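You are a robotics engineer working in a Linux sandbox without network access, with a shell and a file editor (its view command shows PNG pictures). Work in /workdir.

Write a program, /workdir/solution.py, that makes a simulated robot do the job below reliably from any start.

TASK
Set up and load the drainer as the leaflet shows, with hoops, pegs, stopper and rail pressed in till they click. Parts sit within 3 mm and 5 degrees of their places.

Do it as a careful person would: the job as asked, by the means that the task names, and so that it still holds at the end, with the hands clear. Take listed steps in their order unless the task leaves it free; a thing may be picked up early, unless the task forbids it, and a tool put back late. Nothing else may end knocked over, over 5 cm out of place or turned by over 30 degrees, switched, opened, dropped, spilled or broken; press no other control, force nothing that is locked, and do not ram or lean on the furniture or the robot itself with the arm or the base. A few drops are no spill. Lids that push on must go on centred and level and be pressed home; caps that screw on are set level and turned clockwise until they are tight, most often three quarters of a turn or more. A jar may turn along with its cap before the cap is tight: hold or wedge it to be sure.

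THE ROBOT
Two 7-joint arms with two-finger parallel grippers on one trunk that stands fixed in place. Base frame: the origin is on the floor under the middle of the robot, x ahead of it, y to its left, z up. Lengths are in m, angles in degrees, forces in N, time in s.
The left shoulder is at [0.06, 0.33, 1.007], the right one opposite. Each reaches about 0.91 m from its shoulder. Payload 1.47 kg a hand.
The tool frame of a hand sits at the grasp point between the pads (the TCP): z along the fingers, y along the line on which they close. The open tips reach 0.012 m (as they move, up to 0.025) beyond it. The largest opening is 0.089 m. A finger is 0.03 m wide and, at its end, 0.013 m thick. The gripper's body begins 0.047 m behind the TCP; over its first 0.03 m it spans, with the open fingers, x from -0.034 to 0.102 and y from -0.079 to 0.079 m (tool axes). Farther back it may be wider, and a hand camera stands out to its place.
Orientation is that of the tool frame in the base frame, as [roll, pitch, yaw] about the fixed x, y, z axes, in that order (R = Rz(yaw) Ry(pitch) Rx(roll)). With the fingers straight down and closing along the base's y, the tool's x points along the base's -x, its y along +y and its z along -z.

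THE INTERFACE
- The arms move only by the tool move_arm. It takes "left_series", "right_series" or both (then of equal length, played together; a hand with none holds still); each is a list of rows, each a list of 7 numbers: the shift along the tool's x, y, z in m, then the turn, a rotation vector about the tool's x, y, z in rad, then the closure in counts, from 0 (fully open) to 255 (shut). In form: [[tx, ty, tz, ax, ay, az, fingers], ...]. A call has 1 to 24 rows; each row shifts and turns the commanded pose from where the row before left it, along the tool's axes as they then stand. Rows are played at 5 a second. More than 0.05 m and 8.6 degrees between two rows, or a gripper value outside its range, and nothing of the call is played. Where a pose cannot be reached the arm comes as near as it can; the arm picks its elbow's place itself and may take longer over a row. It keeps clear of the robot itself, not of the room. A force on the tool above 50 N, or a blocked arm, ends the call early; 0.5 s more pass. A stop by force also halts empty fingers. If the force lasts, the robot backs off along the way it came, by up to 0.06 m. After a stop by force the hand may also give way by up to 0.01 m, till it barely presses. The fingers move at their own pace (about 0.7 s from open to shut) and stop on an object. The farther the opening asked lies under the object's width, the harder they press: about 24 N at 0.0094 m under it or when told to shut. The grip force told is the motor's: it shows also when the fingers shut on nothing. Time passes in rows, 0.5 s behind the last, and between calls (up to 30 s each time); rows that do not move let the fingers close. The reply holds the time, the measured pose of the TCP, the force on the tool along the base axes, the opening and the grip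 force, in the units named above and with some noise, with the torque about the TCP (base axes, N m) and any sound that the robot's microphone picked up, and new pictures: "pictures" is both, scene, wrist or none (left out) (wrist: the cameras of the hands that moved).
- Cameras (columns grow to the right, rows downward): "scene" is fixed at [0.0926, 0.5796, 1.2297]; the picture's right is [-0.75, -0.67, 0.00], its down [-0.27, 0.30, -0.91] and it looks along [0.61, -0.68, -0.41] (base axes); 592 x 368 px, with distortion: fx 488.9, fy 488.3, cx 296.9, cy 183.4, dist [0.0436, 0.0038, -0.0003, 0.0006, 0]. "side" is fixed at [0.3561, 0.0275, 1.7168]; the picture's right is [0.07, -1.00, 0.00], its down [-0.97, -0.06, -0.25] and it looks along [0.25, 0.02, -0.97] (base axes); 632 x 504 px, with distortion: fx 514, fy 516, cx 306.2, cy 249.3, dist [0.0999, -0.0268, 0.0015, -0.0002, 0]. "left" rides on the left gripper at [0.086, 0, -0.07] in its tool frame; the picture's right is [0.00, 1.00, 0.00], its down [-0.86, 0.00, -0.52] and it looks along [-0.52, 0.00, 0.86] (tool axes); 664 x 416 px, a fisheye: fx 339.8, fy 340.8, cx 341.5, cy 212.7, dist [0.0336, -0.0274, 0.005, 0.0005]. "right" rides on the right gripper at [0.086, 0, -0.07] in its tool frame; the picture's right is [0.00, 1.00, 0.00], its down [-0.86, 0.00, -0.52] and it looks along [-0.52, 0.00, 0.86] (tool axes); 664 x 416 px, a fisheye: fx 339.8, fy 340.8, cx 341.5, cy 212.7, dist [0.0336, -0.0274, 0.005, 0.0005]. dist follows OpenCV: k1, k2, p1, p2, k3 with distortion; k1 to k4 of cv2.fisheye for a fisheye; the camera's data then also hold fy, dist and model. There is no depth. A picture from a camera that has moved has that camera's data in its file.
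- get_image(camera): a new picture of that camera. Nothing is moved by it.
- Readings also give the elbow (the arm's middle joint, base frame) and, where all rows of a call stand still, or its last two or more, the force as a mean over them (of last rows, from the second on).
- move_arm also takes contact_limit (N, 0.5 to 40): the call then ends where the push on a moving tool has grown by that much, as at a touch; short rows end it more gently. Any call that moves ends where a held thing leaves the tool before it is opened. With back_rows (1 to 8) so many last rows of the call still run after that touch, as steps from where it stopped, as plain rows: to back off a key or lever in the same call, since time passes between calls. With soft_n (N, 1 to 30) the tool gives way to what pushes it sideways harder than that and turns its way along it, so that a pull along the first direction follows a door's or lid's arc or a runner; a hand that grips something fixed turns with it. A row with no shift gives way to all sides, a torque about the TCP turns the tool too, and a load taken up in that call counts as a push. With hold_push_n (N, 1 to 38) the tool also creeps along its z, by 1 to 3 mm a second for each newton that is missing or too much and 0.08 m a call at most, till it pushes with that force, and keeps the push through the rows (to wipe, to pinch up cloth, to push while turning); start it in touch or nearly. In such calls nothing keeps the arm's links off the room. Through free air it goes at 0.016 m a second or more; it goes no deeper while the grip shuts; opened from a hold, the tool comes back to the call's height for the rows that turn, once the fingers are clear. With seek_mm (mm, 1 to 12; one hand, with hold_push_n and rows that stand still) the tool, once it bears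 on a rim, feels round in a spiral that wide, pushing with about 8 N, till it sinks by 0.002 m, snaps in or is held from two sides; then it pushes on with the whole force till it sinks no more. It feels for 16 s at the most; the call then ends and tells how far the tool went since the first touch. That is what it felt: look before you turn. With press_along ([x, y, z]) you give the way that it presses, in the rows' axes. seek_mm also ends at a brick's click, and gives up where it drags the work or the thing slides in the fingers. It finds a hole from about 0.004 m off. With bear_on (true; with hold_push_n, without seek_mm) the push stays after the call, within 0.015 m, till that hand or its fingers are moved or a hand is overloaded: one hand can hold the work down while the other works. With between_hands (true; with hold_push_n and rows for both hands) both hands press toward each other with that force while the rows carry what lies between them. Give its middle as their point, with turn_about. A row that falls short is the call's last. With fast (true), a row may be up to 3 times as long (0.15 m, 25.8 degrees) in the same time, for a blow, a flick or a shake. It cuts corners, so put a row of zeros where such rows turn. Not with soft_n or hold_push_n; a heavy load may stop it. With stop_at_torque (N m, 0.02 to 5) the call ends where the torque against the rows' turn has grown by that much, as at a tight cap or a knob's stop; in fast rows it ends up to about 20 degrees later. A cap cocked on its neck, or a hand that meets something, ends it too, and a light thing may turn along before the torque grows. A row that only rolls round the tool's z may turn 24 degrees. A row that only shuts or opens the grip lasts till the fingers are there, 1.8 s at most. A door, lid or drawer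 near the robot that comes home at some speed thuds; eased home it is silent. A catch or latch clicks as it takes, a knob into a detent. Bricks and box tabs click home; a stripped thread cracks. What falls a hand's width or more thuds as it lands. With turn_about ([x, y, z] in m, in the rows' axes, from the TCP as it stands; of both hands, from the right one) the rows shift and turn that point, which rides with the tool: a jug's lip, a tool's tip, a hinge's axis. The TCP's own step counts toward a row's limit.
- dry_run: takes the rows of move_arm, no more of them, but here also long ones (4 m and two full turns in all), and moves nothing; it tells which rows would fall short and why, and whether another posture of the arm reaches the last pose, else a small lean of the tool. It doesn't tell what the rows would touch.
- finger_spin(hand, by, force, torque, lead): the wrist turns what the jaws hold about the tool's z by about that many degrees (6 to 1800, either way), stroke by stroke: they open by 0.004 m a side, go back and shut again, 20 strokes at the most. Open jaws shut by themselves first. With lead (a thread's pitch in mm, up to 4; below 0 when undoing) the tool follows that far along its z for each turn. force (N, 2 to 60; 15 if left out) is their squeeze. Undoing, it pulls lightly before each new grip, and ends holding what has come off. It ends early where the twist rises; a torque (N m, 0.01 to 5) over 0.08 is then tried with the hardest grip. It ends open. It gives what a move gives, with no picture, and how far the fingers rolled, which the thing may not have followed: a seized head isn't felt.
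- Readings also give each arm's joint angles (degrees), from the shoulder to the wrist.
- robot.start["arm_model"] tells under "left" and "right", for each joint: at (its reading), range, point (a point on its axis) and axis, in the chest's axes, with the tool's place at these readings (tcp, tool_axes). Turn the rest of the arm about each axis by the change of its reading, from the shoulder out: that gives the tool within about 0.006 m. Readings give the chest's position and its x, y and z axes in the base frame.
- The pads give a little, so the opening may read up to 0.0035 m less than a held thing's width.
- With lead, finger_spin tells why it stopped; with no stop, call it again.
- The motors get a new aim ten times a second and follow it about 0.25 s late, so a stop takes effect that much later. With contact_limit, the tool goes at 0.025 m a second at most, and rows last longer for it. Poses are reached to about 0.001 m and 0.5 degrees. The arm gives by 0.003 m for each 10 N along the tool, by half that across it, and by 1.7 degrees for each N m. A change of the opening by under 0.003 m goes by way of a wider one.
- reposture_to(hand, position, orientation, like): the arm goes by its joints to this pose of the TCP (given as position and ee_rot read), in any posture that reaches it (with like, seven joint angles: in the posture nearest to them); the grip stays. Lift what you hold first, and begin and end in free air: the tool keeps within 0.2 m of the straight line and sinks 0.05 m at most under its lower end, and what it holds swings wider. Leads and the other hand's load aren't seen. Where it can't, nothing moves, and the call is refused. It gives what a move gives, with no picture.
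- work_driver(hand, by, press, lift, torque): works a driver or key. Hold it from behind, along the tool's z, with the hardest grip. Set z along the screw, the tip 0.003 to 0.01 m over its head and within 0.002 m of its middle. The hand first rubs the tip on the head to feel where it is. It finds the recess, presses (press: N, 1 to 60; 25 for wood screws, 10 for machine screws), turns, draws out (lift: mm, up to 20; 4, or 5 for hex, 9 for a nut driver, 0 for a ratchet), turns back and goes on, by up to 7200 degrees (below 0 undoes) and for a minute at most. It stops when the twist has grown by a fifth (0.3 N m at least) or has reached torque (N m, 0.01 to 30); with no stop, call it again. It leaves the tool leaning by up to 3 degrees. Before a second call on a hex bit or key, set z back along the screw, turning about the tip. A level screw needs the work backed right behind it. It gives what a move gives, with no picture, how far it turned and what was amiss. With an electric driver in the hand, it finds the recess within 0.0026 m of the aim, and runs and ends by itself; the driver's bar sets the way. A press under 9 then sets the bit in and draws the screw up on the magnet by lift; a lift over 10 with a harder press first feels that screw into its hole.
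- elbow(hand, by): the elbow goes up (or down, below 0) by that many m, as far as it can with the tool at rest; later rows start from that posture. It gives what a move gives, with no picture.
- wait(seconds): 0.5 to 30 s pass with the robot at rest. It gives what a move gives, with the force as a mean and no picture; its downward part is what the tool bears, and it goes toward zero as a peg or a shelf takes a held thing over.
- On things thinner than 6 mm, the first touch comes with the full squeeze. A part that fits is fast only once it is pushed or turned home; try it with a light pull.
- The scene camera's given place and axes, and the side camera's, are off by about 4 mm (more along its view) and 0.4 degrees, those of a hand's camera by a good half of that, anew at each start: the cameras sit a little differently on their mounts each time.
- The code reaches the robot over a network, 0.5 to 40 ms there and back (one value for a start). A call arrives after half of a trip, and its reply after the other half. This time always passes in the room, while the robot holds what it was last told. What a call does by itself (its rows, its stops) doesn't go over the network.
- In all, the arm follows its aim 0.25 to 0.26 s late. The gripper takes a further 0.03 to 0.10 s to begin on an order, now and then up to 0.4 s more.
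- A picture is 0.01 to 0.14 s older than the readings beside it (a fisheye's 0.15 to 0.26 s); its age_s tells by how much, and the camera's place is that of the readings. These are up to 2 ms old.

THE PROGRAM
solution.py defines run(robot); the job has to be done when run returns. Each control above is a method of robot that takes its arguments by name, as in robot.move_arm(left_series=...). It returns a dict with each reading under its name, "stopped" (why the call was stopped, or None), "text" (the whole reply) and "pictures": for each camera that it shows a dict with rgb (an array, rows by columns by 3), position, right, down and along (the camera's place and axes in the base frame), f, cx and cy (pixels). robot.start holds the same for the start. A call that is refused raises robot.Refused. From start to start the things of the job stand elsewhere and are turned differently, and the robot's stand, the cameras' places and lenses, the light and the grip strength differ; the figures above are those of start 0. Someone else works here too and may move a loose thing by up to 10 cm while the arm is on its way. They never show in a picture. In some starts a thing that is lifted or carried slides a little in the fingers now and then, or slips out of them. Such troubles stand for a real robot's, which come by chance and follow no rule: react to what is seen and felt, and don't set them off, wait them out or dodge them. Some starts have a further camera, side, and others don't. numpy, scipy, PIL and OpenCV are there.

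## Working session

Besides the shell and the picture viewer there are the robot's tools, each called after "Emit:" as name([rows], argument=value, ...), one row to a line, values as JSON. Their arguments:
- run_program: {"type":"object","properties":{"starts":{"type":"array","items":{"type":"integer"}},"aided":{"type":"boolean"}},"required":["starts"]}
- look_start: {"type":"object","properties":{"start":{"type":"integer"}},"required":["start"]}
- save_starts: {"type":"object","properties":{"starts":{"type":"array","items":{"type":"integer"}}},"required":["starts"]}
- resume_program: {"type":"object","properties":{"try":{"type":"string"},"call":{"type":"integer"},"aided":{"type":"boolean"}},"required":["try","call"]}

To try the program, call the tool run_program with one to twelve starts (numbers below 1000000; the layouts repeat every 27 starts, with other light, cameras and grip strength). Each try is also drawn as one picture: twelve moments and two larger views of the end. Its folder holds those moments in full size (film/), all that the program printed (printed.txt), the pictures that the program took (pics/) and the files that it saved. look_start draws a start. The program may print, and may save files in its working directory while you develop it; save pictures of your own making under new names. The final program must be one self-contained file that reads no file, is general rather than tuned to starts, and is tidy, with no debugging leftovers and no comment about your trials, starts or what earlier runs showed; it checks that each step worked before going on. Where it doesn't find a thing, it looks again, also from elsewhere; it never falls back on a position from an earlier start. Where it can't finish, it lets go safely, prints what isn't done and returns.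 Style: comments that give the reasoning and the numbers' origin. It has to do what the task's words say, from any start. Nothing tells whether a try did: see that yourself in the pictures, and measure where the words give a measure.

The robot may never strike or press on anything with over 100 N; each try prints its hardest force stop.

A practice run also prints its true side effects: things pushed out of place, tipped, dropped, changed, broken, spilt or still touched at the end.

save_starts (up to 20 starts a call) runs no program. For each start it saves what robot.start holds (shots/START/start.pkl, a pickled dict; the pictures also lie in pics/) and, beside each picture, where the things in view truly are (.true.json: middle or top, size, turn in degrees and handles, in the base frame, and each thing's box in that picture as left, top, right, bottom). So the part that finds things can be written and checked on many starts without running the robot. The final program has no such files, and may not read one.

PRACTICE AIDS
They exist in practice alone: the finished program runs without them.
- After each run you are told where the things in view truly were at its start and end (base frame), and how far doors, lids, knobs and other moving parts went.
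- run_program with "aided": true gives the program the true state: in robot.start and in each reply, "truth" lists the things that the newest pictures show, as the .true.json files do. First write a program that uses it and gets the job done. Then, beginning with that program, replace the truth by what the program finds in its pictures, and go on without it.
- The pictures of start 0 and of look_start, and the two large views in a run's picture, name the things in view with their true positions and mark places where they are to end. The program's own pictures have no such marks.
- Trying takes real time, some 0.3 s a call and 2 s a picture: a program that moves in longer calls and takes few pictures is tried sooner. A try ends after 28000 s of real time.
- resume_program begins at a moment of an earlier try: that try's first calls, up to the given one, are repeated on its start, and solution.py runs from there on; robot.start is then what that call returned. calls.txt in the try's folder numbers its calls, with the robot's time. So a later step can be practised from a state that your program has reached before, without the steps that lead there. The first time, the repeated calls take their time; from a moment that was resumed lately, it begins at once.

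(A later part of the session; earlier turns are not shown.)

```bash
cd /workdir; sed -n 1,420p src/6_job.py
```

```text
# ---------------------------------------------------------------- finding things

# Where the left camera stands, the point on the table that it looks at, and
# the heading of its picture's top; mirrored for the right. The headings differ
# so that an error in a camera's mount cannot pass for a shift of the base.
SURVEY = [((0.53, 0.10, 1.05), (0.66, 0.04), -140), ((0.75, 0.04, 1.05), (0.68, 0.02), -60),
          ((0.79, 0.27, 1.04), (0.72, 0.23), 0), ((0.60, 0.38, 1.06), (0.65, 0.28), 60)]
# Tall things first: once known, they explain what they hide and what looks like the others.
PARTS = [(SAUCERS, 2), (GLASSES, 2), (RAILS, 1), (HOOPS, 3), (CUPS, 1), (PEGS, 2), (DIVIDERS, 1), (STOPPERS, 1)]
GOOD_MATCH = 0.5            # a part in its true pose gets 0.6 to 0.9; its look-alikes seldom get 0.5
SURE_MATCH = 0.8
RESTING = doubt((3, 3, 1), (1, 1, 3)), 8    # how far off a guess is for a thing that stands square
LEVEL = 0.01                # the doubt in the tilt of what lies flat on the table
PEG_TURNED = at(z=57.7 * MM) @ about(EX, 180)
SAUCER_TURNED = at(z=14 * MM) @ about(EX, 180)
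CUP_TURNED = at(x=-11 * MM) @ about(EZ, 180)    # its body is then in the same place


def ranked(candidates):
    return sorted(candidates, key=lambda candidate: -candidate[0])


class Finder(Mover):
    """Finds the things, and keeps track of them."""

    def __init__(self, robot):
        super().__init__(robot)
        self.hints = collections.defaultdict(list)      # kind -> poses that every search tries as well

    def all_of(self, kind):
        return [thing for thing in self.things if thing.kind is kind]

    def survey(self):
        """Find the base, calibrate both cameras on it, then find the board and the parts."""
        start = [View(self.robot.start["pictures"][arm.side]["rgb"], arm, self.hands()) for arm in self.arms]
        views = []
        for shift in (0, -0.08):
            for arm, side in zip(self.arms, (1, -1)):
                for eye, target, heading in SURVEY:
                    camera = aimed(np.add(eye, (shift, 0, -shift)) * (1, side, 1),
                                   (target[0], target[1] * side, 0.75), heading * side)
                    tool = camera @ inverse(arm.mount)
                    postures, strains = arm.postures(tool)
                    if self.get_to(arm, tool, postures[np.argmin(strains + effort(postures, arm.joints))]):
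                        views += self.look(arm)
            if self.calibrate(start, views):
                break
        else:
            raise Trouble("the base and the parts board are nowhere to be seen")
        self.hints[SAUCERS] = [rack @ turn for rack in self.racks() for turn in (UPRIGHT, SAUCER_TURNED)]
        corners = apply(self.board.pose, BOARD.corners)
        search = Search(views, corners.min(0) - 0.06, corners.max(0) + 0.06, 2 * MM)
        for kind, count in PARTS:
            self.admit(self.candidates(kind, search, kind.stances[:1], (0, -BOARD_THICKNESS), count + 6, RESTING),
                       views, count)
        for kind, count in PARTS:
            for _ in range(count - len(self.all_of(kind))):
                # Not as it is usually laid out: have a closer look where its colour and edges are likeliest.
                found = self.candidates(kind, search, kind.stances, (0, -BOARD_THICKNESS), 20, RESTING)
                self.seek(kind, *(thing.middle for _, thing in ranked(found)[:1]))

    def calibrate(self, start, views):
        """The base is large and rich in edges, so it shows how the cameras really sit."""
        search, mounts = Search(views, (0.4, -0.6), (0.95, 0.6), 5 * MM), [arm.mount for arm in self.arms]
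        for guess in search.guesses(TRAY, TRAY.stances, np.arange(0.70, 0.81, 0.01))[:5]:
            base = Thing(TRAY, guess)
            # The mounts' errors shift an edge by up to 10 pixels, and the rim's two edges are only 4 apart.
            # So base and mounts are fitted together from the first, from wide to narrow.
            for window in (26, 18, 12, 5):
                found = fit({base: doubt(window / 5, (LEVEL, LEVEL, 1.5))}, start + views, [], window, self.arms)
            if match(found) > 0.6:
                self.board = self.find_board(search, base)
                self.things, self.room = [base, self.board], [Thing(SURROUNDINGS, self.board.pose)]
                return True
            for arm, mount in zip(self.arms, mounts):
                arm.mount = mount
        return False

    def find_board(self, search, base):
        """Its holders stand in a row, so a fit may settle beside the truth: it is tried shifted along the row too."""
        def best(guesses, spread):
            boards = [Thing(PARTS_BOARD, guess) for guess in guesses]
            return max(boards, key=lambda board: match(fit({board: spread}, search.views, [base], 14)))

        guesses = search.guesses(PARTS_BOARD, [UPRIGHT], [base.pose[2, 3]])
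        board = best(guesses[:3], doubt((5, 5, 0.05), (LEVEL, LEVEL, 1.5)))
        for shifts in (range(-30, 31, 10), [0]):
            board = best([board.pose @ at(x=shift * MM) for shift in shifts],
                         doubt((5, 1, 0.05), (LEVEL, LEVEL, 0.2), board.pose[:3, :3]))
        return board

    def racks(self):
        """The poses of a saucer that stands in one of the board's racks."""
        return self.board.pose @ pose(place=lattice(SAUCER_RACKS, (60,), (0,)) * MM) @ SAUCERS.stances[0]

    def is_free(self, thing):
        """Whether a pose is possible: not inside the board, nor in or on the very spot of a known thing."""
        core, slab = thing.kind.core, np.array([*BOARD_HALF, 100]) * MM
        if thing.kind is SAUCERS:   # turned round it looks much the same, but its foot is then in the rack's wall
            core = np.vstack([core, lattice((0,), (0,), range(14)) * MM])
        corners = apply(inverse(self.board.pose) @ thing.pose, thing.shape.corners)
        return not (inside(corners, 5 * MM - slab, slab * (1, 1, 0) - 5 * MM).any()
                    or any(t.shape.nearest(apply(inverse(t.pose) @ thing.pose, core), MM) < -1.4 * MM
                           or t.kind is thing.kind and np.linalg.norm(t.middle - thing.middle) < 10 * MM
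                           for t in self.obstacles()))

    def merit(self, thing, views, *stages):
        """Fit a guess, in stages of (doubt, window); tells how well edges and colour bear it out, or 0."""
        scene = self.obstacles()
        for spread, window in stages:
            found = fit({thing: spread}, views, scene, window)
        colour = tint(thing, views, scene, [t for t in self.things
                                            if t.kind.colour == thing.kind.colour and t.kind is not TRAY])
        pale = colour < (0.12 if thing.kind is SAUCERS else 0.24)       # a saucer's only colour is a thin blue rim
        faint = match(found) * length(found) < GOOD_MATCH * (length(found) + 2)     # two readings fit anywhere
        afloat = gaps(thing.shape, thing.pose[None], scene, 6 * MM)[0] >= 6 * MM    # twice the error of a poor fit
        return 0 if pale or faint or afloat or not self.is_free(thing) else match(found) * np.sqrt(colour)

    def candidates(self, kind, search, stances, heights, count, *stages):
        """The likeliest things of a kind in a search, fitted: (merit, thing). Heights are mm above the board."""
        guesses = self.hints[kind] + search.guesses(kind, stances, self.board.pose[2, 3] + np.array(heights) * MM)
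        possible = filter(self.is_free, (Thing(kind, guess) for guess in guesses))
        things = itertools.islice(possible, count + len(self.hints[kind]))
        found = [(self.merit(thing, search.views, *stages), thing) for thing in things]
        turned = [Thing(kind, thing.pose @ CUP_TURNED) for merit, thing in found if merit and kind is CUPS]
        return found + [(self.merit(thing, search.views, *stages), thing) for thing in turned]

    def admit(self, candidates, views, count):
        """Add up to count of the candidates to what is known, the best first; gives them."""
        added = []
        for merit, thing in ranked(candidates):
            if merit and len(added) < count and self.merit(thing, views, (doubt(0.7, 0.7), 4)):
                added.append(thing)
                self.things.append(thing)
        return added

    def identify(self, kind, views, spot):
        """The likeliest thing of a kind in the views of a spot, however it may lie or lean: (merit, thing)."""
        fine, coarse = (Search(views, spot - 0.15, spot + 0.15, cell) for cell in (2 * MM, 4 * MM))
        found = self.candidates(kind, fine, kind.stances, (-BOARD_THICKNESS, 0, FLOOR), 8, RESTING, (doubt(2, 3), 6))
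        if max((merit for merit, _ in found), default=0) < 0.62:
            found += self.candidates(kind, coarse, kind.askew(), (-10, 2, 14, 30), 30,
                                     (doubt(6, 8), 18), (doubt(2, 3), 8))
        return ranked([(0, None), *found])[0]

    def look_round(self, spot, count=3, size=0.07, earlier=()):
        """Pictures of a spot on the table from different sides, by the hands that are free."""
        points = spot + lattice((-size, 0, size), (-size, 0, size), (0,))
        points[:, 2] = self.board.pose[2, 3] + 0.03
        views, free = [], [arm for arm in self.arms if not arm.load]
        for _ in range(count):
            for arm in free:        # open fingers hide less
                if gaps(hand_shape(89), arm.pose[None], self.obstacles(), 0.02)[0] >= 0.02:
                    arm.jaws(1)
            arm = self.face(free, points, None, unlike([*earlier, *views], spot))
            views += self.look(arm) if arm else []
        return views

    def seek(self, kind, *likely):
        """Look for a thing: at the likely spots, then all along the board. Gives it, or None.

        A part in plain view gets a merit of 0.6 to 0.8 (a saucer, with its little colour, 0.5), a look-alike
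        under 0.5. What gets less is looked at from more sides, and is taken only if there is nothing better.
        """
        spots = apply(self.board.pose, lattice((0.27, 0, -0.27), (0.06, -0.08), (0,)))
        found, sure = [(0, None)], 0.42 if kind is SAUCERS else 0.53
        for spot in [*likely, *sorted(spots, key=lambda spot: sum(np.linalg.norm(spot - near) for near in likely))]:
            views = self.look_round(spot)
            merit, thing = self.identify(kind, views, spot)
            if 0 < merit < sure:
                if any(t and np.linalg.norm(t.middle - thing.middle) < 0.02 for _, t in found):
                    continue
                views += self.look_round(thing.middle, 2, 0.03, views)
                merit, thing = self.identify(kind, views, thing.middle)
            found.append((merit, thing))
            if merit >= sure:
                break
        thing = ranked(found)[0][1]
        self.things += [thing] if thing else []
        return thing

    def put(self, thing, place):
        """Give a thing a new pose; what it holds goes along."""
        for part in [part for part, holder in self.holders.items() if holder is thing]:
            self.put(part, place @ inverse(thing.pose) @ part.pose)
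        thing.pose = place

    def confirm(self, thing, views, guesses):
        """Refit a thing from each guess (pose, doubt, window); tells whether the views bear one out.

        The likeliest guess comes first. A bolder one can always be bent to fit
        a little better, so it has to win by a clear margin: two readings at least.
        """
        first, best, needed, scene = thing.pose, None, 0, self.obstacles()
        for thing.pose, spread, window in guesses:
            expected = length(traces([thing], views, scene))
            found = fit({thing: spread}, views, scene, window)
            score = match(found) + 0.2 * tint(thing, views, scene)
            if length(found) > 0.6 * expected and score > needed:
                needed = score + max(0.04, 2 / length(found))
                best = thing.pose if match(found) > GOOD_MATCH else best
                if match(found) > SURE_MATCH:
                    break
        thing.pose = first
        if best is not None:
            self.put(thing, best)
        return best is not None

    def still_there(self, thing, views):
        """Whether a thing rests about where it is thought to."""
        if thing.kind is TRAY:
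            spreads = doubt((1.5, 1.5, 0.1), (LEVEL, LEVEL, 1)), doubt((6, 6, 0.1), (LEVEL, LEVEL, 4))
        else:
            spreads = doubt((1, 1, 0.4), (0.5, 0.5, 1.5)), doubt((5, 5, 1.5), (3, 3, 6))
        known = thing.pose
        guesses = [(known, spreads[0], 8), (known, spreads[1], 24)]
        if thing in self.shaken:        # unclicked, it can lean by 7 degrees in its socket
            plumb = pose(spin(swing(known[:3, 2], EZ)) @ known[:3, :3], known[:3, 3])
            guesses += [(plumb @ about(EY, lean), doubt(1, 2), 12) for lean in (-7, 0, 7)]
        return self.confirm(thing, views, guesses)

    def find_again(self, thing, *likely):
        """Look for a thing that is not where it should be."""
        parts = [part for part in self.holders if part is not thing and self.root(part) is thing]
        self.things = [t for t in self.things if t is not thing and t not in parts]
        self.holders.pop(thing, None)
        self.hints[thing.kind].append(thing.pose)
        found = self.seek(thing.kind, thing.middle, *likely)
        self.hints[thing.kind].pop()
        if found:
            self.put(thing, found.pose)
            self.things[self.things.index(found)] = thing
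            self.things += parts

    def root(self, thing):
        return self.root(self.holders[thing]) if thing in self.holders else thing

    def audit(self, views, but):
        """Make sure that no loose thing in full view has been moved by someone else."""
        for thing in list(self.things):
            if thing in (but, self.board) or thing in self.holders:
                continue
            found = traces([thing], views, self.obstacles())
            if length(found) > 10 and match(found) < 0.25 and not self.still_there(thing, views):
                self.find_again(thing)
                raise Trouble(f"the {thing.kind.name} was not where it had been")


# ---------------------------------------------------------------- the job

SEATED = 4 * MM     # nearer its seat than this, a part is in; on a rim it is 8 mm or more above
SHALLOW = 2.5 * MM  # a grip less deep than this is no deeper than the error in its height


class Step:
    """One part to be put in its place.

    place is its pose in the frame of its holder, whose axes serve for the rest.
    entry lists the offsets (mm) by which it gets there: at the first it is
    measured, well clear of everything, and from the last it goes straight down.
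    tight is the axis along which it has the least room. Once it is in, it
    settles by sag and can lie off by play (mm along, degrees about the axes).
    It enters turned by slant and is let go `drop` mm above its seat.
    """

    def __init__(self, kind, holder, place, entry, play=(0.4, 0.4), tight=EX, sag=np.eye(4), slant=np.eye(4), drop=0):
        self.kind, self.holder, self.place, self.clicks = kind, holder, place, kind in CLICKING
        self.entry, self.play, self.tight, self.sag = np.array(entry) * MM, play, tight, sag
        self.slant, self.drop, self.part = slant, drop * MM, None
        self.failures = self.detours = 0


def descent(top, bottom, x=0.0):
    """Offsets on the way straight down, enough of them for the arm to learn its lag by."""
    return [(x, 0, z) for z in np.linspace(top, bottom, 6)]


def on_floor(spot):
    return at(*np.array([*spot, FLOOR]) * MM)


def socket(kind, spot, depth):
    return Step(kind, TRAY, on_floor(spot), descent(depth + 16, depth + 3))


def tipped(forward, degrees):
    """A standing saucer with its lower edge so many mm, and its top so many degrees, toward its hollow side."""
    return at(57 * MM, 0, (14 + forward) * MM) @ about(EY, degrees) @ at(-57 * MM, 0, -14 * MM)


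def leaflet():
    """The leaflet's steps 2 to 9; step 1 is the base as it stands."""
    return ([socket(HOOPS, slot, 12) for slot in HOOP_SLOTS]
            + [socket(PEGS, spot, 12) for spot in PEG_SOCKETS]
            + [socket(STOPPERS, DRAIN, 8), socket(RAILS, RAIL_SLOT, 12)]
            # The hook has 1.5 mm of play either way, and half a newton sideways on the top bar unclicks the
            # rail. So the cup comes down well off the bars and moves over last, with its 13 mm lip just above.
            # Let go, it swings about its hook till it rests on the lower bar.
            + [Step(CUPS, RAILS, at(-21.5 * MM, 0, 27 * MM), [(-12, 0, 36), *descent(29, 18, -2.5), (0, 0, 16)],
                    ((0.6, 2, 0.4), (0.2, 0.6, 0.4)), sag=at(z=0.085) @ about(EY, -1.5) @ at(z=-0.085)),
               # The divider's foot meets the hook 84 mm, the cup's mouth 81 mm and its ribs 76 mm above its seat.
               # It keeps toward the hook, for a touch on the other side adds to the pull of the cup's weight.
               Step(DIVIDERS, CUPS, at(-5.5 * MM, 0, 4 * MM), [(0, 0, 100), *descent(98, 86, 0.3)],
                    ((1, 0.6, 0.7), (0.6, 1, 1)), EY, drop=66)]
            # A saucer stands on the two ledges and leans back on a hoop. Upright, it passes the hoops with 2 mm
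            # to spare, and a graze unclicks them. Tipped forward, it has the next hoop's top in its hollow
            # and 4 mm to spare. So the one farther from the pegs goes first.
            + [Step(SAUCERS, TRAY, at((x - 7.3) * MM, 0, 81.4 * MM) @ about(EY, 90), descent(82, 70) + descent(60, 12),
                    ((1, 0.4, 0.3), (0.3, 1.5, 1.5)), sag=tipped(0.5, -2.3), slant=tipped(-3.5, 12))
               for x in (-95, -65)]
            + [Step(GLASSES, TRAY, on_floor(spot), [(0, 0, 75), *descent(65, 18)], ((1.5, 1.5, 0.3), 0.3))
               for spot in PEG_SOCKETS])


class Job(Finder):
    """Carries out the leaflet."""

    def __init__(self, robot):
        super().__init__(robot)
        self.steps = leaflet()

    def holder_of(self, step):
        holders = self.all_of(step.holder) or [self.seek(step.holder)]
        if not holders[0]:
            raise Trouble(f"the {step.holder.name} is nowhere to be seen")
        return holders[0]

    def goal_of(self, step):
        """The pose that the part is aimed at, and the holder's axes."""
        place = self.holder_of(step).pose
        return place @ step.place, place[:3, :3]

    def ends_of(self, step):
        """The poses in which the part may be let go, and the offset from them at which it is measured."""
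        goal, axes = self.goal_of(step)
        return shifted(goal @ step.slant, step.drop * EZ) @ step.kind.twins, axes @ step.entry[0] - step.drop * EZ

    def fetch(self, thing, grip):
        """Look at the thing once more from close by, then grip it."""
        arm, planned = grip.arm, thing.pose
        arm.jaws(grip.width + grip.spare, on_the_way=True)
        self.travel(arm, hover_over(thing.pose @ inverse(grip.hold)), grip.posture)
        arm.jaws(grip.width + grip.spare)
        views = self.look(arm)
        if not self.still_there(thing, views):
            self.find_again(thing)
            raise Trouble(f"the {thing.kind.name} was not where it had been")
        self.audit(views, thing)
        tool = thing.pose @ inverse(grip.hold)
        if thing.misfit(planned)[0] > 4 * MM or thing.misfit(planned)[1] > 6:
            raise Trouble(f"the {thing.kind.name} has shifted")
        touched = (arm.feel(tool @ at(z=-BACK_OFF)) or arm.feel(tool @ at(z=-4 * MM))
                   or arm.steady(tool, np.eye(3) / (0.8 * MM, 0.8 * MM, 1.2 * MM)))
        if grip.depth < SHALLOW and not touched:    # the tips feel for the board
            arm.feel(tool @ at(z=2 * MM))
        hindered = touched and apart(arm.pose, tool)[0] > 2.5 * MM
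        if hindered:
            self.blocked.append(tool)
        else:
            arm.jaws(0)
        # The pads give, so the opening may read up to 3.5 mm under the part's width.
        if hindered or not max(grip.width - 4 * MM, 1.2 * MM) < arm.width < grip.width + 3 * MM:
            arm.jaws(grip.width + grip.spare)
            self.leave(arm)
            if thing not in self.holders:
                self.find_again(thing)
            mishap = "met something on its way to" if hindered else "did not close well on"
            raise Trouble(f"the hand {mishap} the {thing.kind.name}")
        self.holders.pop(thing, None)
        miss = (inverse(arm.pose) @ tool)[:3, 3]
        arm.take(thing, shifted(grip.hold, miss * (1, 0, 1)))       # the pads centre it along y
        # Holders are up to 8 mm deep and fit closely, so the thing is eased out.
        arm.move(line(arm.aim, shifted(arm.aim, 12 * MM * EZ), 4.1 * MM))
        self.loosen(thing, 20)      # it has come out, so there is no doubt

    def leave(self, arm):
        back = arm.pose @ at(z=-BACK_OFF)
        arm.move(np.concatenate([line(arm.pose, back, 9 * MM), line(back, shifted(back, RISE * EZ), 0.025)]))

    def watch(self, arm, line_of_sight, weight):
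        """Bring the other arm to where its camera sees what this one holds, if it can along the given line."""
        thing = arm.load
        points = thing.shape.points[::len(thing.shape.points) // 60]
        points = apply(thing.pose, points[points[:, 2] < 0.045] if thing.kind is DIVIDERS else points)
        self.face([self.other(arm)], points, thing, lambda rays: weight * (1 - np.abs(rays @ line_of_sight)))

    def show(self, arm, closely=False):
        """Pictures of what an arm holds, by both cameras.

        A slide or a turn between the pads shows best from along the line on which they close.
        The twist of a thin plate shows only from a little to either side of its edge.
        """
        if not closely:
            self.watch(arm, arm.pose[:3, 1], 4)
            return self.look(*self.arms)
        views = []
        for turn, arms in ((-20, [self.other(arm)]), (20, self.arms)):
            self.watch(arm, (arm.load.pose @ about(EZ, turn))[:3, 0], 20)
            views += self.look(*arms)
        return views

    def find_in_hand(self, arm, views):
        """Find out how the held thing sits; tells whether it could be made out.

        It can slide and turn between the pads, but they centre and square it
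        better than a camera can see. A saucer's wall and the divider's head have some play.
        """
        thing, axes = arm.load, arm.pose[:3, :3]
        pads = arm.pose @ at(z=0.015)
        lever = thing.middle - pads[:3, 3]
        play, twist = {SAUCERS: (0.7, 0.7), DIVIDERS: (0.3, 1.2)}.get(thing.kind, (0.01, 0.01))
        near, far = (doubt((shift, play, shift), (twist * turn, turn, twist * turn), axes, lever)
                     for shift, turn in ((0.8, 1.0), (3, 4)))
        downhill = axes[2, 1] * axes[:, 1] - EZ
        slid = [shifted(pads @ about(EY, turn) @ inverse(pads) @ thing.pose, drop * MM * downhill)
                for drop, turn in ((0, 0), (7, 0), (0, 9), (0, -9), (-7, 0), (14, 0), (4, 20), (4, -20))]
        seen = (self.confirm(thing, views, [(thing.pose, near, 8)] + [(place, far, 18) for place in slid])
                or self.confirm(thing, views, [(thing.pose, doubt(3, 4, axes, lever), 18)]))
```

```bash
cd /workdir; sed -n 421,820p src/6_job.py
```

```text
        if seen:
            fit({thing: near}, views, self.things, 6)
        arm.hold = inverse(arm.pose) @ thing.pose
        return seen or length(traces([thing], views, self.things)) < 25     # the pads hide too much to tell

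    def find_base(self, views, sure=False):
        """Keep track of the base, which a press may shove a little.

        The survey places it to 0.2 mm, 250 readings only to 0.6 mm and 0.25 degrees. So a small
        change is taken over in part, and a large one only after two more pictures.
        """
        base = self.holder_of(self.steps[0])
        known, there = base.pose, self.still_there(base, views)
        readings, (distance, angle) = length(traces([base], views, self.things)), apart(known, base.pose)
        if there and distance < 1.5 * MM and angle < 0.6:
            self.put(base, between(known, base.pose, readings / (readings + 500)))
        elif not sure:
            self.put(base, known)
            self.find_base(views + self.look_round(base.middle, 2), sure=True)
        elif not there or match(traces([base], views, self.things)) < 0.65:     # a slot's pitch off, it gets 0.55
            self.find_again(base)
            raise Trouble("the base is not where it had been")

    def locate(self, step, views):
        """Refit a part that has been put in; tells whether it sits within the task's 3 mm and 5 degrees."""
        thing, (goal, axes) = step.part, self.goal_of(step)
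        there = thing.twin_of(goal)
        # Its seat leaves it little play, and that steadies the fit.
        seen = (self.confirm(thing, views, [(there @ step.sag, doubt(*step.play, axes), 8)])
                or self.confirm(thing, views, [(thing.pose, doubt(3, 3), 16), (there, doubt(6, 6), 24)]))
        distance, angle = thing.misfit(goal)
        # Nothing centres a glass, so it must keep the limit by the error of this measurement too.
        good = seen and distance < (2.2 if step.kind is GLASSES else 3) * MM and angle < (2.5 if step.clicks else 5)
        if good and step.clicks:        # then it sits exactly on its seat
            self.put(thing, goal)
        return good

    def check(self, step, views):
        """Make sure that a part sits in its place; a doubt is settled by two more pictures."""
        thing = step.part
        if self.locate(step, views):
            return
        views = views + self.look_round(thing.middle, 2)
        if self.locate(step, views):
            return
        there = self.still_there(thing, views)
        if step.clicks:
            self.loosen(thing, 4)
        if not (there and step.kind is RAILS):
            step.part = None
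        if not there:
            self.find_again(thing)
        raise Trouble(f"the {thing.kind.name} does not sit in its place")

    def review(self):
        """Look at the drainer from three sides and check the rail and the load, for one part may nudge another."""
        views = self.look_round(self.holder_of(self.steps[0]).middle)
        self.find_base(views)
        for step in self.steps:
            if step.part and (step.kind is RAILS or not step.clicks):
                self.check(step, views)

    def check_holders(self, step, views):
        """Make sure of the base, and of the parts that are to carry this one."""
        if step.holder is TRAY:
            return self.find_base(views)
        below = next(other for other in self.steps if other.kind is step.holder)
        self.check_holders(below, views)
        self.check(below, views)

    def height_left(self, arm, step):
        return arm.load.pose[2, 3] - self.goal_of(step)[0][2, 3]

    def aim(self, arm, step, aside):
        """Bring the held thing to its entry's end, aside of it along the tight axis; tells whether it got there."""
        goal, axes = self.goal_of(step)
        final = shifted(arm.load.twin_of(goal @ step.slant) @ inverse(arm.hold), aside * axes @ step.tight)
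        stations = shifted(final, step.entry[1:] @ axes.T)
        nose = apply(arm.hold, np.array([0, 0, 72 * MM * (step.kind is CUPS)]))     # its foot, or the hook's lip
        return not arm.home_in(stations, nose)

    def land(self, arm, step):
        """Let the held thing down till it bears; tells whether it got in."""
        # Short rows where it enters and where it lands, for the arm stops 0.25 s late.
        top = step.entry[-1, 2] / MM
        heights = top - np.r_[np.arange(1, 13, 0.9), np.arange(15, 120, 3.5)]
        heights = np.r_[heights[heights > 5], np.arange(3.6, -6.1, -1.2)]
        arm.play(shifted(arm.aim, (heights[:, None] - top) * MM * EZ), contact_limit=2.5 if step.clicks else 2)
        if step.clicks and self.height_left(arm, step) > SEATED:
            # It stands on the socket's rim. A harder push than this would turn it between the pads.
            arm.command(np.zeros((5, 6)), hold_push_n=4, seek_mm=3, press_along=(-arm.pose[2, :3]).tolist())
        return self.height_left(arm, step) < SEATED

    def sink(self, arm, step, height, force):
        """Let the held thing down to a height above its seat; gives the height that it has then."""
        way = (height - self.height_left(arm, step)) * self.goal_of(step)[1][:, 2]
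        arm.play(line(arm.aim, shifted(arm.aim, way), 0.03), contact_limit=force)
        return self.height_left(arm, step)

    def hang(self, arm, step):
        """Let the cup down to a millimetre above the bar: to bear on it would pry at the rail."""
        height = self.sink(arm, step, 0.9 * MM, 3)
        if 1.6 * MM < height < SEATED:
            height = self.sink(arm, step, 1.0 * MM, 3)
        return height < SEATED

    def slide_in(self, arm, step):
        """Set the divider 10 mm into its groove, which takes it from there: a hand that guided it on would pry too."""
        return self.sink(arm, step, step.drop, 2) < 72 * MM

    def tilt_in(self, arm, step):
        """Right the saucer just above the ledges, and stand it on them."""
        upright = arm.load.twin_of(self.goal_of(step)[0] @ tipped(0.5, 2)) @ inverse(arm.hold)
        if not arm.feel(shifted(upright, 3 * MM * EZ)):
            arm.play(line(arm.aim, shifted(upright, -6 * MM * EZ), 1.2 * MM), contact_limit=2)
        return self.height_left(arm, step) < SEATED

    def press(self, arm):
        """Press the held part home, unless it has clicked already. It takes 8 to 10 N, and slips at 18."""
        if arm.load not in self.fast:
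            arm.play(line(arm.aim, shifted(arm.aim, -0.028 * EZ), 2.5 * MM), contact_limit=13)

    def click_again(self, arm, step, tool):
        """Grip a part that stands unclicked in its socket, press it and let go, till it stays clicked.

        A part that is held under strain does not click, or pops loose as the fingers open.
        """
        for _ in range(6):
            if step.part in self.fast:
                return
            arm.feel(tool)
            arm.steady(tool, np.eye(3) / (0.5 * MM, 0.5 * MM, 2 * MM))
            arm.jaws(0)
            arm.take(step.part, inverse(arm.pose) @ step.part.twin_of(self.goal_of(step)[0]))
            self.press(arm)
            arm.let_go(arm.width + SPARE_TO_LEAVE)

    def reseat(self, step):
        """Click the rail home again, whatever hangs on it, by the top of a post.

        The fingers keep 3 mm from the cup, and open wide enough for a post that leans by 16 mm.
        """
        def grips():
            post = at(0, 55 * MM, 108 * MM + tip_reach(5 * MM))
            return np.array([self.goal_of(step)[0] @ twin @ post @ about(EZ, turn) @ DOWN
                             for twin in RAILS.twins for turn in (90, -90)])

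        choices = [(strain, arm, k, posture) for arm in self.arms for k, grip in enumerate(grips())
                   for posture, strain in zip(*arm.postures(hover_over(grip)))]
        _, arm, k, posture = min(choices, key=lambda choice: choice[0])
        self.travel(arm, hover_over(grips()[k]), posture)
        arm.jaws(0.05)
        self.find_base(self.look(arm))
        self.click_again(arm, step, grips()[k])
        self.leave(arm)
        if step.part in self.shaken:
            step.part = None
            raise Trouble("the rail will not click where it stands")
        self.put(step.part, self.goal_of(step)[0])
        self.review()

    def set_down(self, arm, step):
        """Set the held thing down in the place over which it is, and check it."""
        lower = {CUPS: self.hang, DIVIDERS: self.slide_in, SAUCERS: self.tilt_in}.get(step.kind, self.land)
        for aside in (0,) if step.clicks else (0, 0.7, -0.7, 0, 1.3, -1.3):    # a socket is felt for anyway
            views = self.show(arm, step.kind is DIVIDERS)
            if not self.find_in_hand(arm, views):
                raise Trouble(f"the {step.kind.name} cannot be made out in the hand")
            self.check_holders(step, views)
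            above, clicked = arm.pose, self.fast
            if self.aim(arm, step, aside * MM) and clicked <= self.fast and lower(arm, step) and clicked <= self.fast:
                break
            arm.move(line(arm.aim, shifted(arm.aim, (above - arm.aim)[2, 3] * EZ), 0.03))
            arm.move(line(arm.aim, above, 0.01))
            if clicked - self.fast:
                raise Trouble(f"the {step.kind.name} has unclicked a part")
        else:
            raise Trouble(f"the {step.kind.name} will not go into its place")
        seated = shifted(arm.pose, (arm.load.twin_of(self.goal_of(step)[0]) - arm.load.pose)[:3, 3] * (1, 1, 0))
        if step.clicks:
            self.press(arm)
        step.part, self.holders[arm.load] = arm.load, self.holder_of(step)
        arm.let_go(arm.width + SPARE_TO_LEAVE)
        if step.clicks:
            self.click_again(arm, step, seated)
        self.leave(arm)
        views = self.look(*self.arms)
        if step.part in self.shaken:
            if step.kind is PEGS:       # its ends look alike, but only its foot clicks
                del self.holders[step.part]
                step.part.pose = step.part.pose @ PEG_TURNED
            raise Trouble(f"the {step.kind.name} has not clicked")
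        if clicked - self.fast:
            raise Trouble("a part has come unclicked")
        self.check_holders(step, views)
        self.check(step, views)

    def free_places(self, thing, count):
        """Poses in which a thing can rest on the board with the most room round it. A saucer needs its rack."""
        if thing.kind is SAUCERS:
            return np.array([rack @ twin for rack in self.racks() for twin in SAUCERS.twins if not any(
                t is not thing and np.linalg.norm(t.middle - apply(rack, SAUCER.middle)) < 0.03 for t in self.things)])
        spots = self.board.pose @ pose(place=lattice(np.arange(-0.26, 0.27, 0.02), np.arange(-0.08, 0.03, 0.02), (0,)))
        points = np.vstack([apply(t.pose, t.shape.points) for t in self.things if t is not thing])
        points = points[points[:, 2] > self.board.pose[2, 3] + 3 * MM]
        room = np.array([np.linalg.norm(points[:, :2] - spot[:2, 3], axis=1).min() for spot in spots])
        places = []
        for _ in range(count):
            spot = spots[np.argmax(room)]
            room[apart(spots, spot)[0] < 0.08] = 0
            stances = thing.kind.stances[:1 if thing.kind in (CUPS, GLASSES) else 2]
            places += [spot @ about(EZ, heading) @ stance for stance in stances
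                       for heading in range(0, 1 if thing.kind.round and stance[2, 2] > 0.9 else 360, 30)]
        places, others = np.array(places), [t for t in self.obstacles(thing)]
        return places[gaps(thing.shape, shifted(places, 5 * MM * EZ), others, 4 * MM) >= 4 * MM]

    def pick_up(self, step):
        """Take the part for a step in a grip that will do for its place; gives the arm, if it holds it."""
        taken = [other.part for other in self.steps if other is not step]
        loose = [t for t in self.all_of(step.kind) if t not in taken] or [self.seek(step.kind)]
        if not loose[0]:
            raise Trouble(f"no {step.kind.name} is to be seen")
        # One that stands in this place already, though badly, has to go first.
        loose = [t for t in loose if t.misfit(self.goal_of(step)[0])[0] < 0.02] or loose
        thing, grip = min(((thing, self.plan(thing, *self.ends_of(step))) for thing in loose),
                          key=lambda choice: choice[1].cost if choice[1] else np.inf)
        # The very tips of the fingers hold a thing well enough to shift it, but may lose it as it is turned upright.
        risky = grip and grip.depth < SHALLOW and thing.pose[2, 2] < 0.7
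        if (not grip or risky and step.detours < 2) and self.turn_round(thing, step):
            step.detours += 1
            return None
        if not grip:
            self.make_room(thing)
            raise Trouble(f"no grip on the {thing.kind.name} was within reach")
        self.fetch(thing, grip)
        return grip.arm

    def in_the_way(self, step):
        """What later steps have put on or against the place of this one, in their order."""
        later = dict.fromkeys(other.kind for other in self.steps[self.steps.index(step):]
                              if not (other.clicks or other.kind is step.kind))
        pile = [Thing(step.kind, self.goal_of(step)[0])]
        for thing in [t for kind in later for t in self.all_of(kind) if t in self.holders]:
            if gaps(thing.shape, thing.pose[None], pile, 0.012)[0] < 0.012:
                pile.append(thing)
        return pile[1:]

    def take_away(self, thing):
        """Take a loaded part off the drainer again. An unclicked part leans under it, so both are found anew."""
        views = self.look_round(thing.middle, 2)
        for part in [*self.shaken, *(t for t in self.all_of(CUPS) if t in self.holders), thing]:
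            self.still_there(part, views)
        if not self.move_aside(thing, self.free_places(thing, 3)):
            self.make_room(thing)
            raise Trouble(f"no grip on the {thing.kind.name} was within reach")

    def do(self, step):
        """One try at a step."""
        arm, pile = next((arm for arm in self.arms if arm.load), None), self.in_the_way(step)
        if arm and (pile or step.part or arm.load.kind is not step.kind):
            self.lay_down(arm, self.free_places(arm.load, 3))
        elif step.part and step.kind is RAILS:
            self.reseat(step)
        elif pile:
            self.take_away(pile[-1])
        elif arm := arm or self.pick_up(step):
            self.carry(arm, *self.ends_of(step))
            self.set_down(arm, step)

    def turn_round(self, thing, step):
        """No single grip serves both ends: lay the thing down so that one does."""
        places, lies, extra = self.free_places(thing, 2), thing.pose, []
        for thing.pose in places:
            onward = self.plan(thing, *self.ends_of(step))
            extra.append(onward.cost if onward else np.inf)
        thing.pose, extra = lies, np.array(extra)
        good = extra < extra.min(initial=np.inf) + 2
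        return self.move_aside(thing, places[good], extra[good])

    def move_aside(self, thing, places, extra=0.0):
        """Carry a thing to one of the places; tells whether a grip for that was within reach."""
        grip = len(places) and self.plan(thing, places, self.lift_for(thing), extra)
        if grip:
            self.fetch(thing, grip)
            self.lay_down(grip.arm, places)
        return bool(grip)

    def make_room(self, thing):
        """No grip will do for a thing. If it does lie as was thought, move it or else a loose neighbour away."""
        known = thing.pose
        if thing not in self.holders:
            self.find_again(thing)
        if thing not in self.things or thing.misfit(known)[0] > 0.01:
            return
        if thing.kind.round:        # its grips are tried at other angles next time
            thing.pose = thing.pose @ about(EZ, 11)
        near = {t: gaps(t.shape, t.pose[None], [thing], 0.1)[0] for t in self.things
                if t.kind in (CUPS, DIVIDERS, STOPPERS, GLASSES) and t is not thing and t not in self.holders}
        for other in [thing, *sorted((t for t in near if near[t] < 0.1), key=near.get)]:
            if self.move_aside(other, self.free_places(other, 3)):
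                return

    def lift_for(self, thing):
        """How far above the board a carry ends; a saucer must clear its 65 mm rack."""
        return (0.085 if thing.kind is SAUCERS else 0.025) * EZ

    def lay_down(self, arm, places):
        """Put the held thing on the board, in the easiest of the places."""
        thing, lift = arm.load, self.lift_for(arm.load)
        place = self.carry(arm, places, lift)
        self.find_in_hand(arm, self.show(arm))
        for aside in (0, 0.8, -0.8, 1.6, -1.6):     # a rack is only 2 mm wider than a saucer
            final = shifted(thing.twin_of(place) @ inverse(arm.hold), aside * MM * self.board.pose[:3, 0])
            arm.move(line(arm.aim, shifted(arm.aim, (shifted(final, lift) - arm.aim)[2, 3] * EZ)))
            arm.steady(shifted(final, lift - 0.012 * EZ), np.eye(3) / (0.6 * MM, 0.6 * MM, 2 * MM))
            if not arm.feel(shifted(final, 6 * MM * EZ)):
                arm.play(line(arm.aim, shifted(final, -0.01 * EZ), 1.5 * MM), contact_limit=2.5)
            if (arm.pose - final)[2, 3] < 0.012:
                break
        arm.let_go(arm.width + SPARE_TO_LEAVE)
        self.leave(arm)

    def recover(self, patience):
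        """Find what a hand has lost, and lay down what it has held through more troubles than patience."""
        for arm in self.arms:
            thing = arm.load
            if thing and arm.has_lost_it():
                arm.load = None
                arm.play(line(arm.aim, shifted(arm.aim, 0.05 * EZ)))
                self.find_again(thing, arm.taken_from)
                if thing.kind is PEGS and thing.pose[:3, 2] @ (thing.middle - arm.taken_from + 0.03 * EZ) < 0:
                    thing.pose = thing.pose @ PEG_TURNED        # it topples away from where its foot was
            elif thing and arm.troubles > patience:
                self.lay_down(arm, self.free_places(thing, 3))

    def next_step(self):
        """The first step whose part is not, or no longer, in its place.

        Of the parts that may be unclicked, one that is free goes first: if it is the culprit, it clears the others.
        """
        for step in self.steps:
            if step.part not in self.holders:
                step.part = None
        waiting = [step for step in self.steps if not step.part or step.part in self.shaken]
        free = (step for step in waiting if step.part and waiting[0].part and not self.in_the_way(step))
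        return next(itertools.chain(free, waiting), None)

    def work(self):
        self.survey()
        for _ in range(6 * len(self.steps)):
            step = self.next_step()
            self.setbacks = step.failures if step else 0
            if self.setbacks > 9:
                return
            try:
                self.recover(1)
                if not step:
                    return self.review()
                self.do(step)
            except Exception as trouble:    # a refused call or a fit that breaks down also calls for a new try
                print(f"{step.kind.name if step else 'review'}: {trouble}")
                if step:
                    step.failures += 1
                for arm in self.arms:
                    arm.troubles += 1

    def unload(self):
        self.recover(-1)

    def let_down(self):
        """If no way to a free place was found, a held thing is lowered over the board and let go where it bears."""
        for arm in self.arms:
            if arm.load and not arm.has_lost_it():
                # The board's middle is 0.14 m from its near edge.
                arm.feel(shifted(arm.aim, max(self.board.pose[0, 3] - 0.08 - arm.load.middle[0], 0) * EX))
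                if arm.feel(shifted(arm.aim, ((self.board.pose - arm.aim)[2, 3] - 0.02) * EZ), 2.5):
                    arm.let_go(arm.width + SPARE_TO_LEAVE)
                    self.leave(arm)

    def clear_hands(self):
        for arm in self.arms:
            self.park(arm)


def run(robot):
    job = Job(robot)
    for stage in (job.work, job.unload, job.let_down, job.clear_hands):
        try:
            stage()
        except Exception as trouble:
            print(trouble)
    undone = [step.kind.name for step in job.steps if step.part not in job.holders or step.part in job.shaken]
    print("Not done: " + ", ".join(undone) if undone else "The drainer is set up and loaded.")
```

```bash
cd /workdir; cat cal.py; cat fin.py | head -60; cat mk.py; ls runs | tail -25; cat dbg.py
```

```text
from rep import *
def survey_views(run):
    r=R0(); r.start=pickle.load(open('/workdir/runs/%s/start.pkl'%run,'rb')); j=Job(r); j.nominal=[a.mount for a in j.arms]
    S=[View(r.start['pictures'][a.side]['rgb'],a,j.hands()) for a in j.arms]; V=[]; tr=list(r.start.get('truth') or [])
    for s,a in zip(S,j.arms): s.rgb=r.start['pictures'][a.side]['rgb']
    for n in looks(run)[:8]:
        d=pickle.load(open('/workdir/runs/%s/look%03d.pkl'%(run,n),'rb'))
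        if d['state']['things']: break
        _,v,t=load(run,n,j); V+=v; tr+=t or []
    return j,S,V,tr
def show(j,S,V,tr,tag=''):
    base=j.things[0]; o=truly(base,tr); F=traces([base],S+V,[])
    print(tag,'err',((base.middle-o.middle)*1e3).round(1),'match %.3f'%match(F),np.array([match([f]) for f in F]),*['%s %s'%(((inverse(m)@a.mount)[:3,3]*1e3).round(1),np.degrees(spin_of(inverse(m)@a.mount)).round(2)) for a,m in zip(j.arms,j.nominal)],flush=True)
if __name__=='__main__':
    for run in sys.argv[1:]:
        j,S,V,tr=survey_views(run); t0=time.process_time(); j.calibrate(S,V); show(j,S,V,tr,run+' %.0fs'%(time.process_time()-t0))
"""Views from the pictures of a final-build run."""
from rep import *
import json
def fresh(start):
    r=R0(); r.start=pickle.load(open('/workdir/shots/%d/start.pkl'%start,'rb')); j=Job(r); j.nominal=[a.mount for a in j.arms]; return j
def pics(run): return sorted(os.path.basename(f)[:-4] for f in glob.glob('/workdir/runs/%s/pics/*.png'%run) if 'left' in f or 'right' in f)
def fview(j,run,name,width=0.089):
    d=json.load(open('/workdir/runs/%s/pics/%s.json'%(run,name))); k='right' in name; a=j.arms[k]
    cam=pose(spin(spin_of(np.column_stack([d[x] for x in('right','down','along')]))),d['position'])
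    a.pose=cam@inverse(j.nominal[k]); a.width=width
    rgb=cv2.imread('/workdir/runs/%s/pics/%s.png'%(run,name))[...,::-1].copy()
    v=View(rgb,a,[(a.shape,a.pose)]); v.rgb=rgb; v.name=name; return v
def truth_of(s):
    T=[]
    for f in glob.glob(f'/workdir/shots/{s}/pics/*.true.json'):
        d=json.load(open(f)); T+=d if isinstance(d,list) else d['things']
    return T
def fsurvey(run,start,verbose=True):
    j=fresh(start); P=pics(run); S=[fview(j,run,n) for n in P[:2]]; V=[fview(j,run,n) for n in P[2:10]]; tr=truth_of(start)
    ok=j.calibrate(S,V); base=j.things[0]
    print(start,'calib',ok,'base',(base.middle*1e3).round(1),'err',((base.middle-truly(base,tr).middle)*1e3).round(1),'yaw %.2f'%np.degrees(np.arctan2(base.pose[1,0],base.pose[0,0])),'match',[round(match([f]),2) for f in traces([base],S+V,[])],'board',(j.board.pose[:3,3]*1e3).round(1))
    for a,m in zip(j.arms,j.nominal): d=inverse(m)@a.mount; print('   mount',a.side,(d[:3,3]*1e3).round(2),np.degrees(spin_of(d)).round(2))
    return j,S,V,tr
def fparts(j,V,tr):
    j.hints[SAUCERS] = [rack @ turn for rack in j.racks() for turn in (UPRIGHT, SAUCER_TURNED)]
    corners = apply(j.board.pose, BOARD.corners)
    search = Search(V, corners.min(0) - 0.06, corners.max(0) + 0.06, 2 * MM)
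    for kind, count in PARTS:
        C=j.candidates(kind, search, kind.stances[:1], (0, -BOARD_THICKNESS), count + 6, RESTING)
        for t in j.admit(C,V,count):
            o=truly(t,tr); print('   ',kind.name,(t.middle*1e3).round(1),'err',o and ((t.middle-o.middle)*1e3).round(1),np.sort([m for m,_ in C])[::-1][:4])
        if len(j.all_of(kind))<count: print('    MISSING',kind.name)
    return search
if __name__=='__main__':
    for s in map(int,sys.argv[2:]):
        j,S,V,tr=fsurvey('%s_start%d'%(sys.argv[1],s),s); fparts(j,V,tr)
import sys,glob,os
src=''.join(open(f).read() for f in sorted(glob.glob('/workdir/src/[0-9]_*.py')))
if len(sys.argv)>1 and sys.argv[1]=='final': pass
else:
    src+=open('/workdir/dbg.py').read()
    src+='\nONLY=[%s]'%os.environ.get('ONLY','')
    import pickle
    per={tuple(pickle.load(open('/workdir/shots/%s/start.pkl'%p.split(':')[0],'rb'))['left_position']):eval('[%s]'%p.split(':')[1]) for p in os.environ.get('PER','').split()}
    src+='\nPER=%r'%per
    src+='\nLIMIT=%s'%os.environ.get('LIMIT','1500')
    src+='\nRESUME=%r\n'%((('/workdir/runs/'+sys.argv[1],int(sys.argv[2])) if len(sys.argv)>2 else None),)
    if os.environ.get('EXP'): src+=open('/workdir/'+os.environ['EXP']).read()
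compile(src,'s','exec'); open('/workdir/solution.py','w').write(src)
055_start0
055_start2
055_start22
055_start9
056_start0
056_start2
056_start22
056_start5
056_start9
057_start0
057_start2
057_start9
058_start200
058_start201
058_start202
058_start203
058_start204
058_start205
058_start206
058_start207
058_start208
058_start209
060_start200
060_start203
060_start207


# ======== development harness (not part of the final program)
import pickle, time, traceback, os
np.set_printoptions(precision=2, suppress=True, linewidth=220)
LOG = open('log.txt', 'w', buffering=1)
def log(*a): print(*a, file=LOG)
KINDS = {k.name: k for k in (TRAY, PARTS_BOARD, SURROUNDINGS, HOOPS, PEGS, STOPPERS, RAILS, CUPS, DIVIDERS, SAUCERS, GLASSES)}
TRUE = {'drainer base': 'base', 'saucer hoop': 'hoop', 'orange peg': 'peg', 'black drain stopper': 'stopper', 'steel rail': 'rail',
        'hooked cutlery cup': 'cup', 'cup divider': 'divider', 'saucer': 'saucer', 'amber tea glass': 'glass'}
class Enough(BaseException): pass
class Spy:
    def __init__(s, robot):
        s.r, s.start, s.Refused, s.n, s.t, s.truth, s.last = robot, robot.start, robot.Refused, 0, 0, None, None
    def __getattr__(s, name):
        def call(**kw):
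            s.n += 1
            if s.t > LIMIT: raise Enough()
            try: r = getattr(s.r, name)(**kw)
            except s.Refused as e:
                log('  #%d %s REFUSED %s' % (s.n, name, e)); raise
            s.t = r.get('time_s', s.t); s.last = r
            if r.get('pictures'): s.truth = r.get('truth')
            h = kw.get('hand') or ('left' if 'left_series' in kw else 'right')
            opt = {k: (np.round(v, 2).tolist()) for k, v in kw.items() if k in ('contact_limit', 'hold_push_n', 'seek_mm', 'soft_n')}
            e = ''
            if name == 'move_arm' and not r['stopped']:
                rows = np.array(kw[h + '_series']); A = functools.reduce(np.matmul, pose(spin(rows[:, 3:6]), rows[:, :3]), JOB[0].arms[h == 'right'].aim)
                e = 'e%s a%s' % (((r[h + '_position'] - A[:3, 3]) * 1e3).round(1), np.degrees(spin_of(Rotation.from_euler('xyz', r[h + '_ee_rot'], degrees=True).as_matrix() @ A[:3, :3].T)).round(1))
            stop = r['stopped'] or ''
            if 'changed by as much' in stop: stop = 'TOUCH' + stop.split()[3]
            log('  #%d t%.0f %s n%d %s p%s %s F%s w%.1f %s %s' % (s.n, s.t, h[0] + ('' if name == 'move_arm' else ' ' + name), len(kw.get(h + '_series', ())), ' '.join(k[0] + str(v) for k, v in opt.items()), (np.array(r[h + '_position']) * 1e3).round(1), e,
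                np.array(r[h + '_contact_force']).round().astype(int), r[h + '_gripper_width'] * 1e3, stop[:110], ' '.join(l for l in r['text'].splitlines() if l.startswith(('heard', 'note', 'seek')))))
            return r
        return call
def err(job, thing):
    T = [t for t in (job.robot.truth or []) if TRUE.get(t['name']) == thing.kind.name]
    if not T: return ''
    t = min(T, key=lambda t: np.linalg.norm(thing.middle - t['centre']))
    return 'err%s tilt %.1f/%s' % (((thing.middle - t['centre']) * 1e3).round(1), angle_between(thing.pose[:3, 2], EZ), t.get('tilt', 0))
def state(job):
    ix = lambda t: job.things.index(t) if t in job.things else None
    return dict(n=job.robot.n, things=[(t.kind.name, t.pose) for t in job.things], room=[t.pose for t in job.room],
                holders=[(ix(a), ix(b)) for a, b in job.holders.items()], parts=[ix(s.part) for s in job.steps], fast=[ix(t) for t in job.fast], shaken=[ix(t) for t in job.shaken],
                arms=[dict(mount=a.mount, closure=a.closure, load=ix(a.load), hold=a.hold, gripped=getattr(a, 'gripped', 0), pose=a.pose, aim=a.aim, joints=a.joints, width=a.width) for a in job.arms])
def restore(job, S):
    job.things = [Thing(KINDS[k], p) for k, p in S['things']]; job.room = [Thing(SURROUNDINGS, p) for p in S['room']]
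    get = lambda i: None if i is None else job.things[i]
    job.board = (job.all_of(PARTS_BOARD) or [None])[0]; job.holders = {get(a): get(b) for a, b in S['holders'] if a is not None and b is not None}
    for s, i in zip(job.steps, S['parts']): s.part = get(i)
    F = {get(i) for i in S.get('fast', [i for i in S['parts'] if i is not None and get(i).kind in CLICKING])}; job.tales = {frozenset(F): 0}
    for a, d in zip(job.arms, S['arms']): a.__dict__.update(d); a.load = get(d['load'])
def wrap(cls, name, before=None, after=None):
    old = getattr(cls, name)
    def new(s, *a, **k):
        if before: before(s, *a)
        t0 = time.process_time(); r = old(s, *a, **k)
        if after: after(s, r, time.process_time() - t0, *a)
        return r
    setattr(cls, name, new)
def _look(job, views, dt, *arms):
    pickle.dump(dict(state=state(job), truth=job.robot.truth, views=[(v.arm.side, cv2.imencode('.png', job.robot.last['pictures'][v.arm.side]['rgb'])[1]) for v in views]),
                open('look%03d.pkl' % job.robot.n, 'wb'))
wrap(Mover, 'look', after=_look)
def _conf(job, r, dt, thing, views, guesses):
    if views and job.robot.n > 0 and thing in job.things:
        F = traces([thing], views, job.things)
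        log('      %s %s match %.2f tint %.2f n%s moved %s %.1fdeg %s cpu %.1f' % ('fit' if r else 'NOFIT', thing.kind.name, match(F), tint(thing, views, job.things), [round(f.weight.sum()) for f in F], ((thing.middle - apply(guesses[0][0], thing.shape.middle)) * 1e3).round(1), apart(guesses[0][0], thing.pose)[1], err(job, thing), dt))
wrap(Finder, 'confirm', after=_conf)
_fit = fit
def fit(doubts, views, scene, window=10, arms=()):
    first = {t: t.middle for t in doubts}; R = {t: t.pose for t in doubts}; found = _fit(doubts, views, scene, window, arms)
    if arms:
        for t in doubts: log('      fit %s w%d match %.2f n%s moved %s %.1fdeg %s' % (t.kind.name, window, match(found), [round(f.weight.sum()) for f in found], ((t.middle - first[t]) * 1e3).round(1), apart(R[t], t.pose)[1], err(JOB[0], t)))
    return found
VERBOSE, JOB = [True], [None]
def quiet(*a): VERBOSE[0] = False
def loud(job, r, dt, *a):
    VERBOSE[0] = True
    if isinstance(r, list):
        for t in r: log('   found', t.kind.name, (t.middle * 1e3).round(1), err(job, t), 'cpu %.1f' % dt)
        if not r: log('   no', a[0].name, 'cpu %.1f' % dt)
def _admit(job, r, dt, cands, views, count):
    log('   admit', cands[0][1].kind.name if cands else '', np.sort([m for m, t in cands])[::-1][:5], *['%s %s' % ((t.middle * 1e3).round(1), err(job, t)) for t in r])
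wrap(Finder, 'admit', after=_admit)
def _do(job, step):
    pickle.dump(state(job), open('state%03d.pkl' % job.robot.n, 'wb')); log('== step', job.steps.index(step), step.kind.name, 'call', job.robot.n, 't%.0f' % job.robot.t)
wrap(Job, 'do', _do)
wrap(Job, 'fetch', lambda job, thing, g: log('   fetch %s %s cost %.1f w%.0f+%.0f z%s x%s' % (thing.kind.name, g.arm.side, g.cost, g.width * 1e3, g.spare * 1e3, (thing.pose @ inverse(g.hold))[:3, 2], (thing.pose @ inverse(g.hold))[:3, 0])))
def _off(job, arm, step):
    goal, axes = job.goal_of(step); return ((arm.load.pose - arm.load.twin_of(goal))[:3, 3] @ axes * 1e3).round(1)
for _n in ('aim', 'land', 'sink'): wrap(Job, _n, after=lambda job, r, dt, arm, step, *a, _n=_n: log('   ' + _n, step.kind.name, r if _n != 'sink' else '', _off(job, arm, step)))
def _loc(job, r, dt, step, views):
    d, a = step.part.misfit(job.goal_of(step)[0]); log('   locate', step.kind.name, r, '%.1f mm %.1f deg' % (d * 1e3, a))
wrap(Job, 'locate', after=_loc)
wrap(Job, 'review', lambda job: log('== review'))
wrap(Job, 'watch', after=lambda job, r, dt, arm, *a: log('   watch', (job.other(arm).pose @ job.other(arm).mount)[:3, 3] - arm.load.middle, 'cpu %.1f' % dt))
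def _nm(job, t): return t.kind.name[0] + str(job.all_of(t.kind).index(t) if t in job.things else '?')
wrap(Mover, 'suspects', after=lambda job, r, dt: log('   suspects', {_nm(job, t): round(float(v), 1) for t, v in r.items() if v < 7}))
def _tales(job, r, dt, *a):
    best = sorted(job.tales.items(), key=lambda p: p[1])
    s = [(' '.join(sorted(_nm(job, t) for t in tale)), round(float(o), 1)) for tale, o in best[:4]]
    if s != getattr(job, '_said', None): log('   tales', s, len(best))
    job._said = s
wrap(Mover, 'retell', after=_tales)
wrap(Mover, 'plan', after=lambda job, r, dt, t, *a: dt > 4 and log('   plan', t.kind.name, r and round(r.cost, 1), 'cpu %.0f' % dt))
wrap(Job, 'press', after=lambda job, r, dt, arm: log('   press', arm.load in job.fast))
_print = print
def print(*a, **k):
    _print(*a, **k)
    if 'file' not in k: _print('>>', *a, file=LOG)
    import sys
    if sys.exc_info()[0] not in (None, Trouble): _print('>> Error', traceback.format_exc(), file=LOG)
_run = run
_init = Job.__init__
def _new_init(job, robot):
    JOB[0] = job
    if RESUME:
        now = robot.start; robot.start = pickle.load(open(RESUME[0] + '/start.pkl', 'rb')); _init(job, robot)
        S = pickle.load(open(RESUME[0] + '/state%03d.pkl' % RESUME[1], 'rb')); restore(job, S); robot.n = S['n']
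        for a, d in zip(job.arms, S['arms']): a.read(now); a.aim = d.get('aim', a.pose)
        job.survey = lambda: None
    else: _init(job, robot)
    only = ONLY
    if PER: only = PER[min(PER, key=lambda k: np.abs(np.array(k) - robot.start['left_position']).sum())]
    if only: job.steps[:] = [job.steps[i] for i in only]
    pickle.dump(robot.start, open('start.pkl', 'wb'))
Job.__init__ = _new_init
def run(robot):
    try: _run(Spy(robot))
    except Enough: log('ENOUGH')
    except Exception:
        log(traceback.format_exc()); raise
    log('cpu %.0f' % time.process_time())
```

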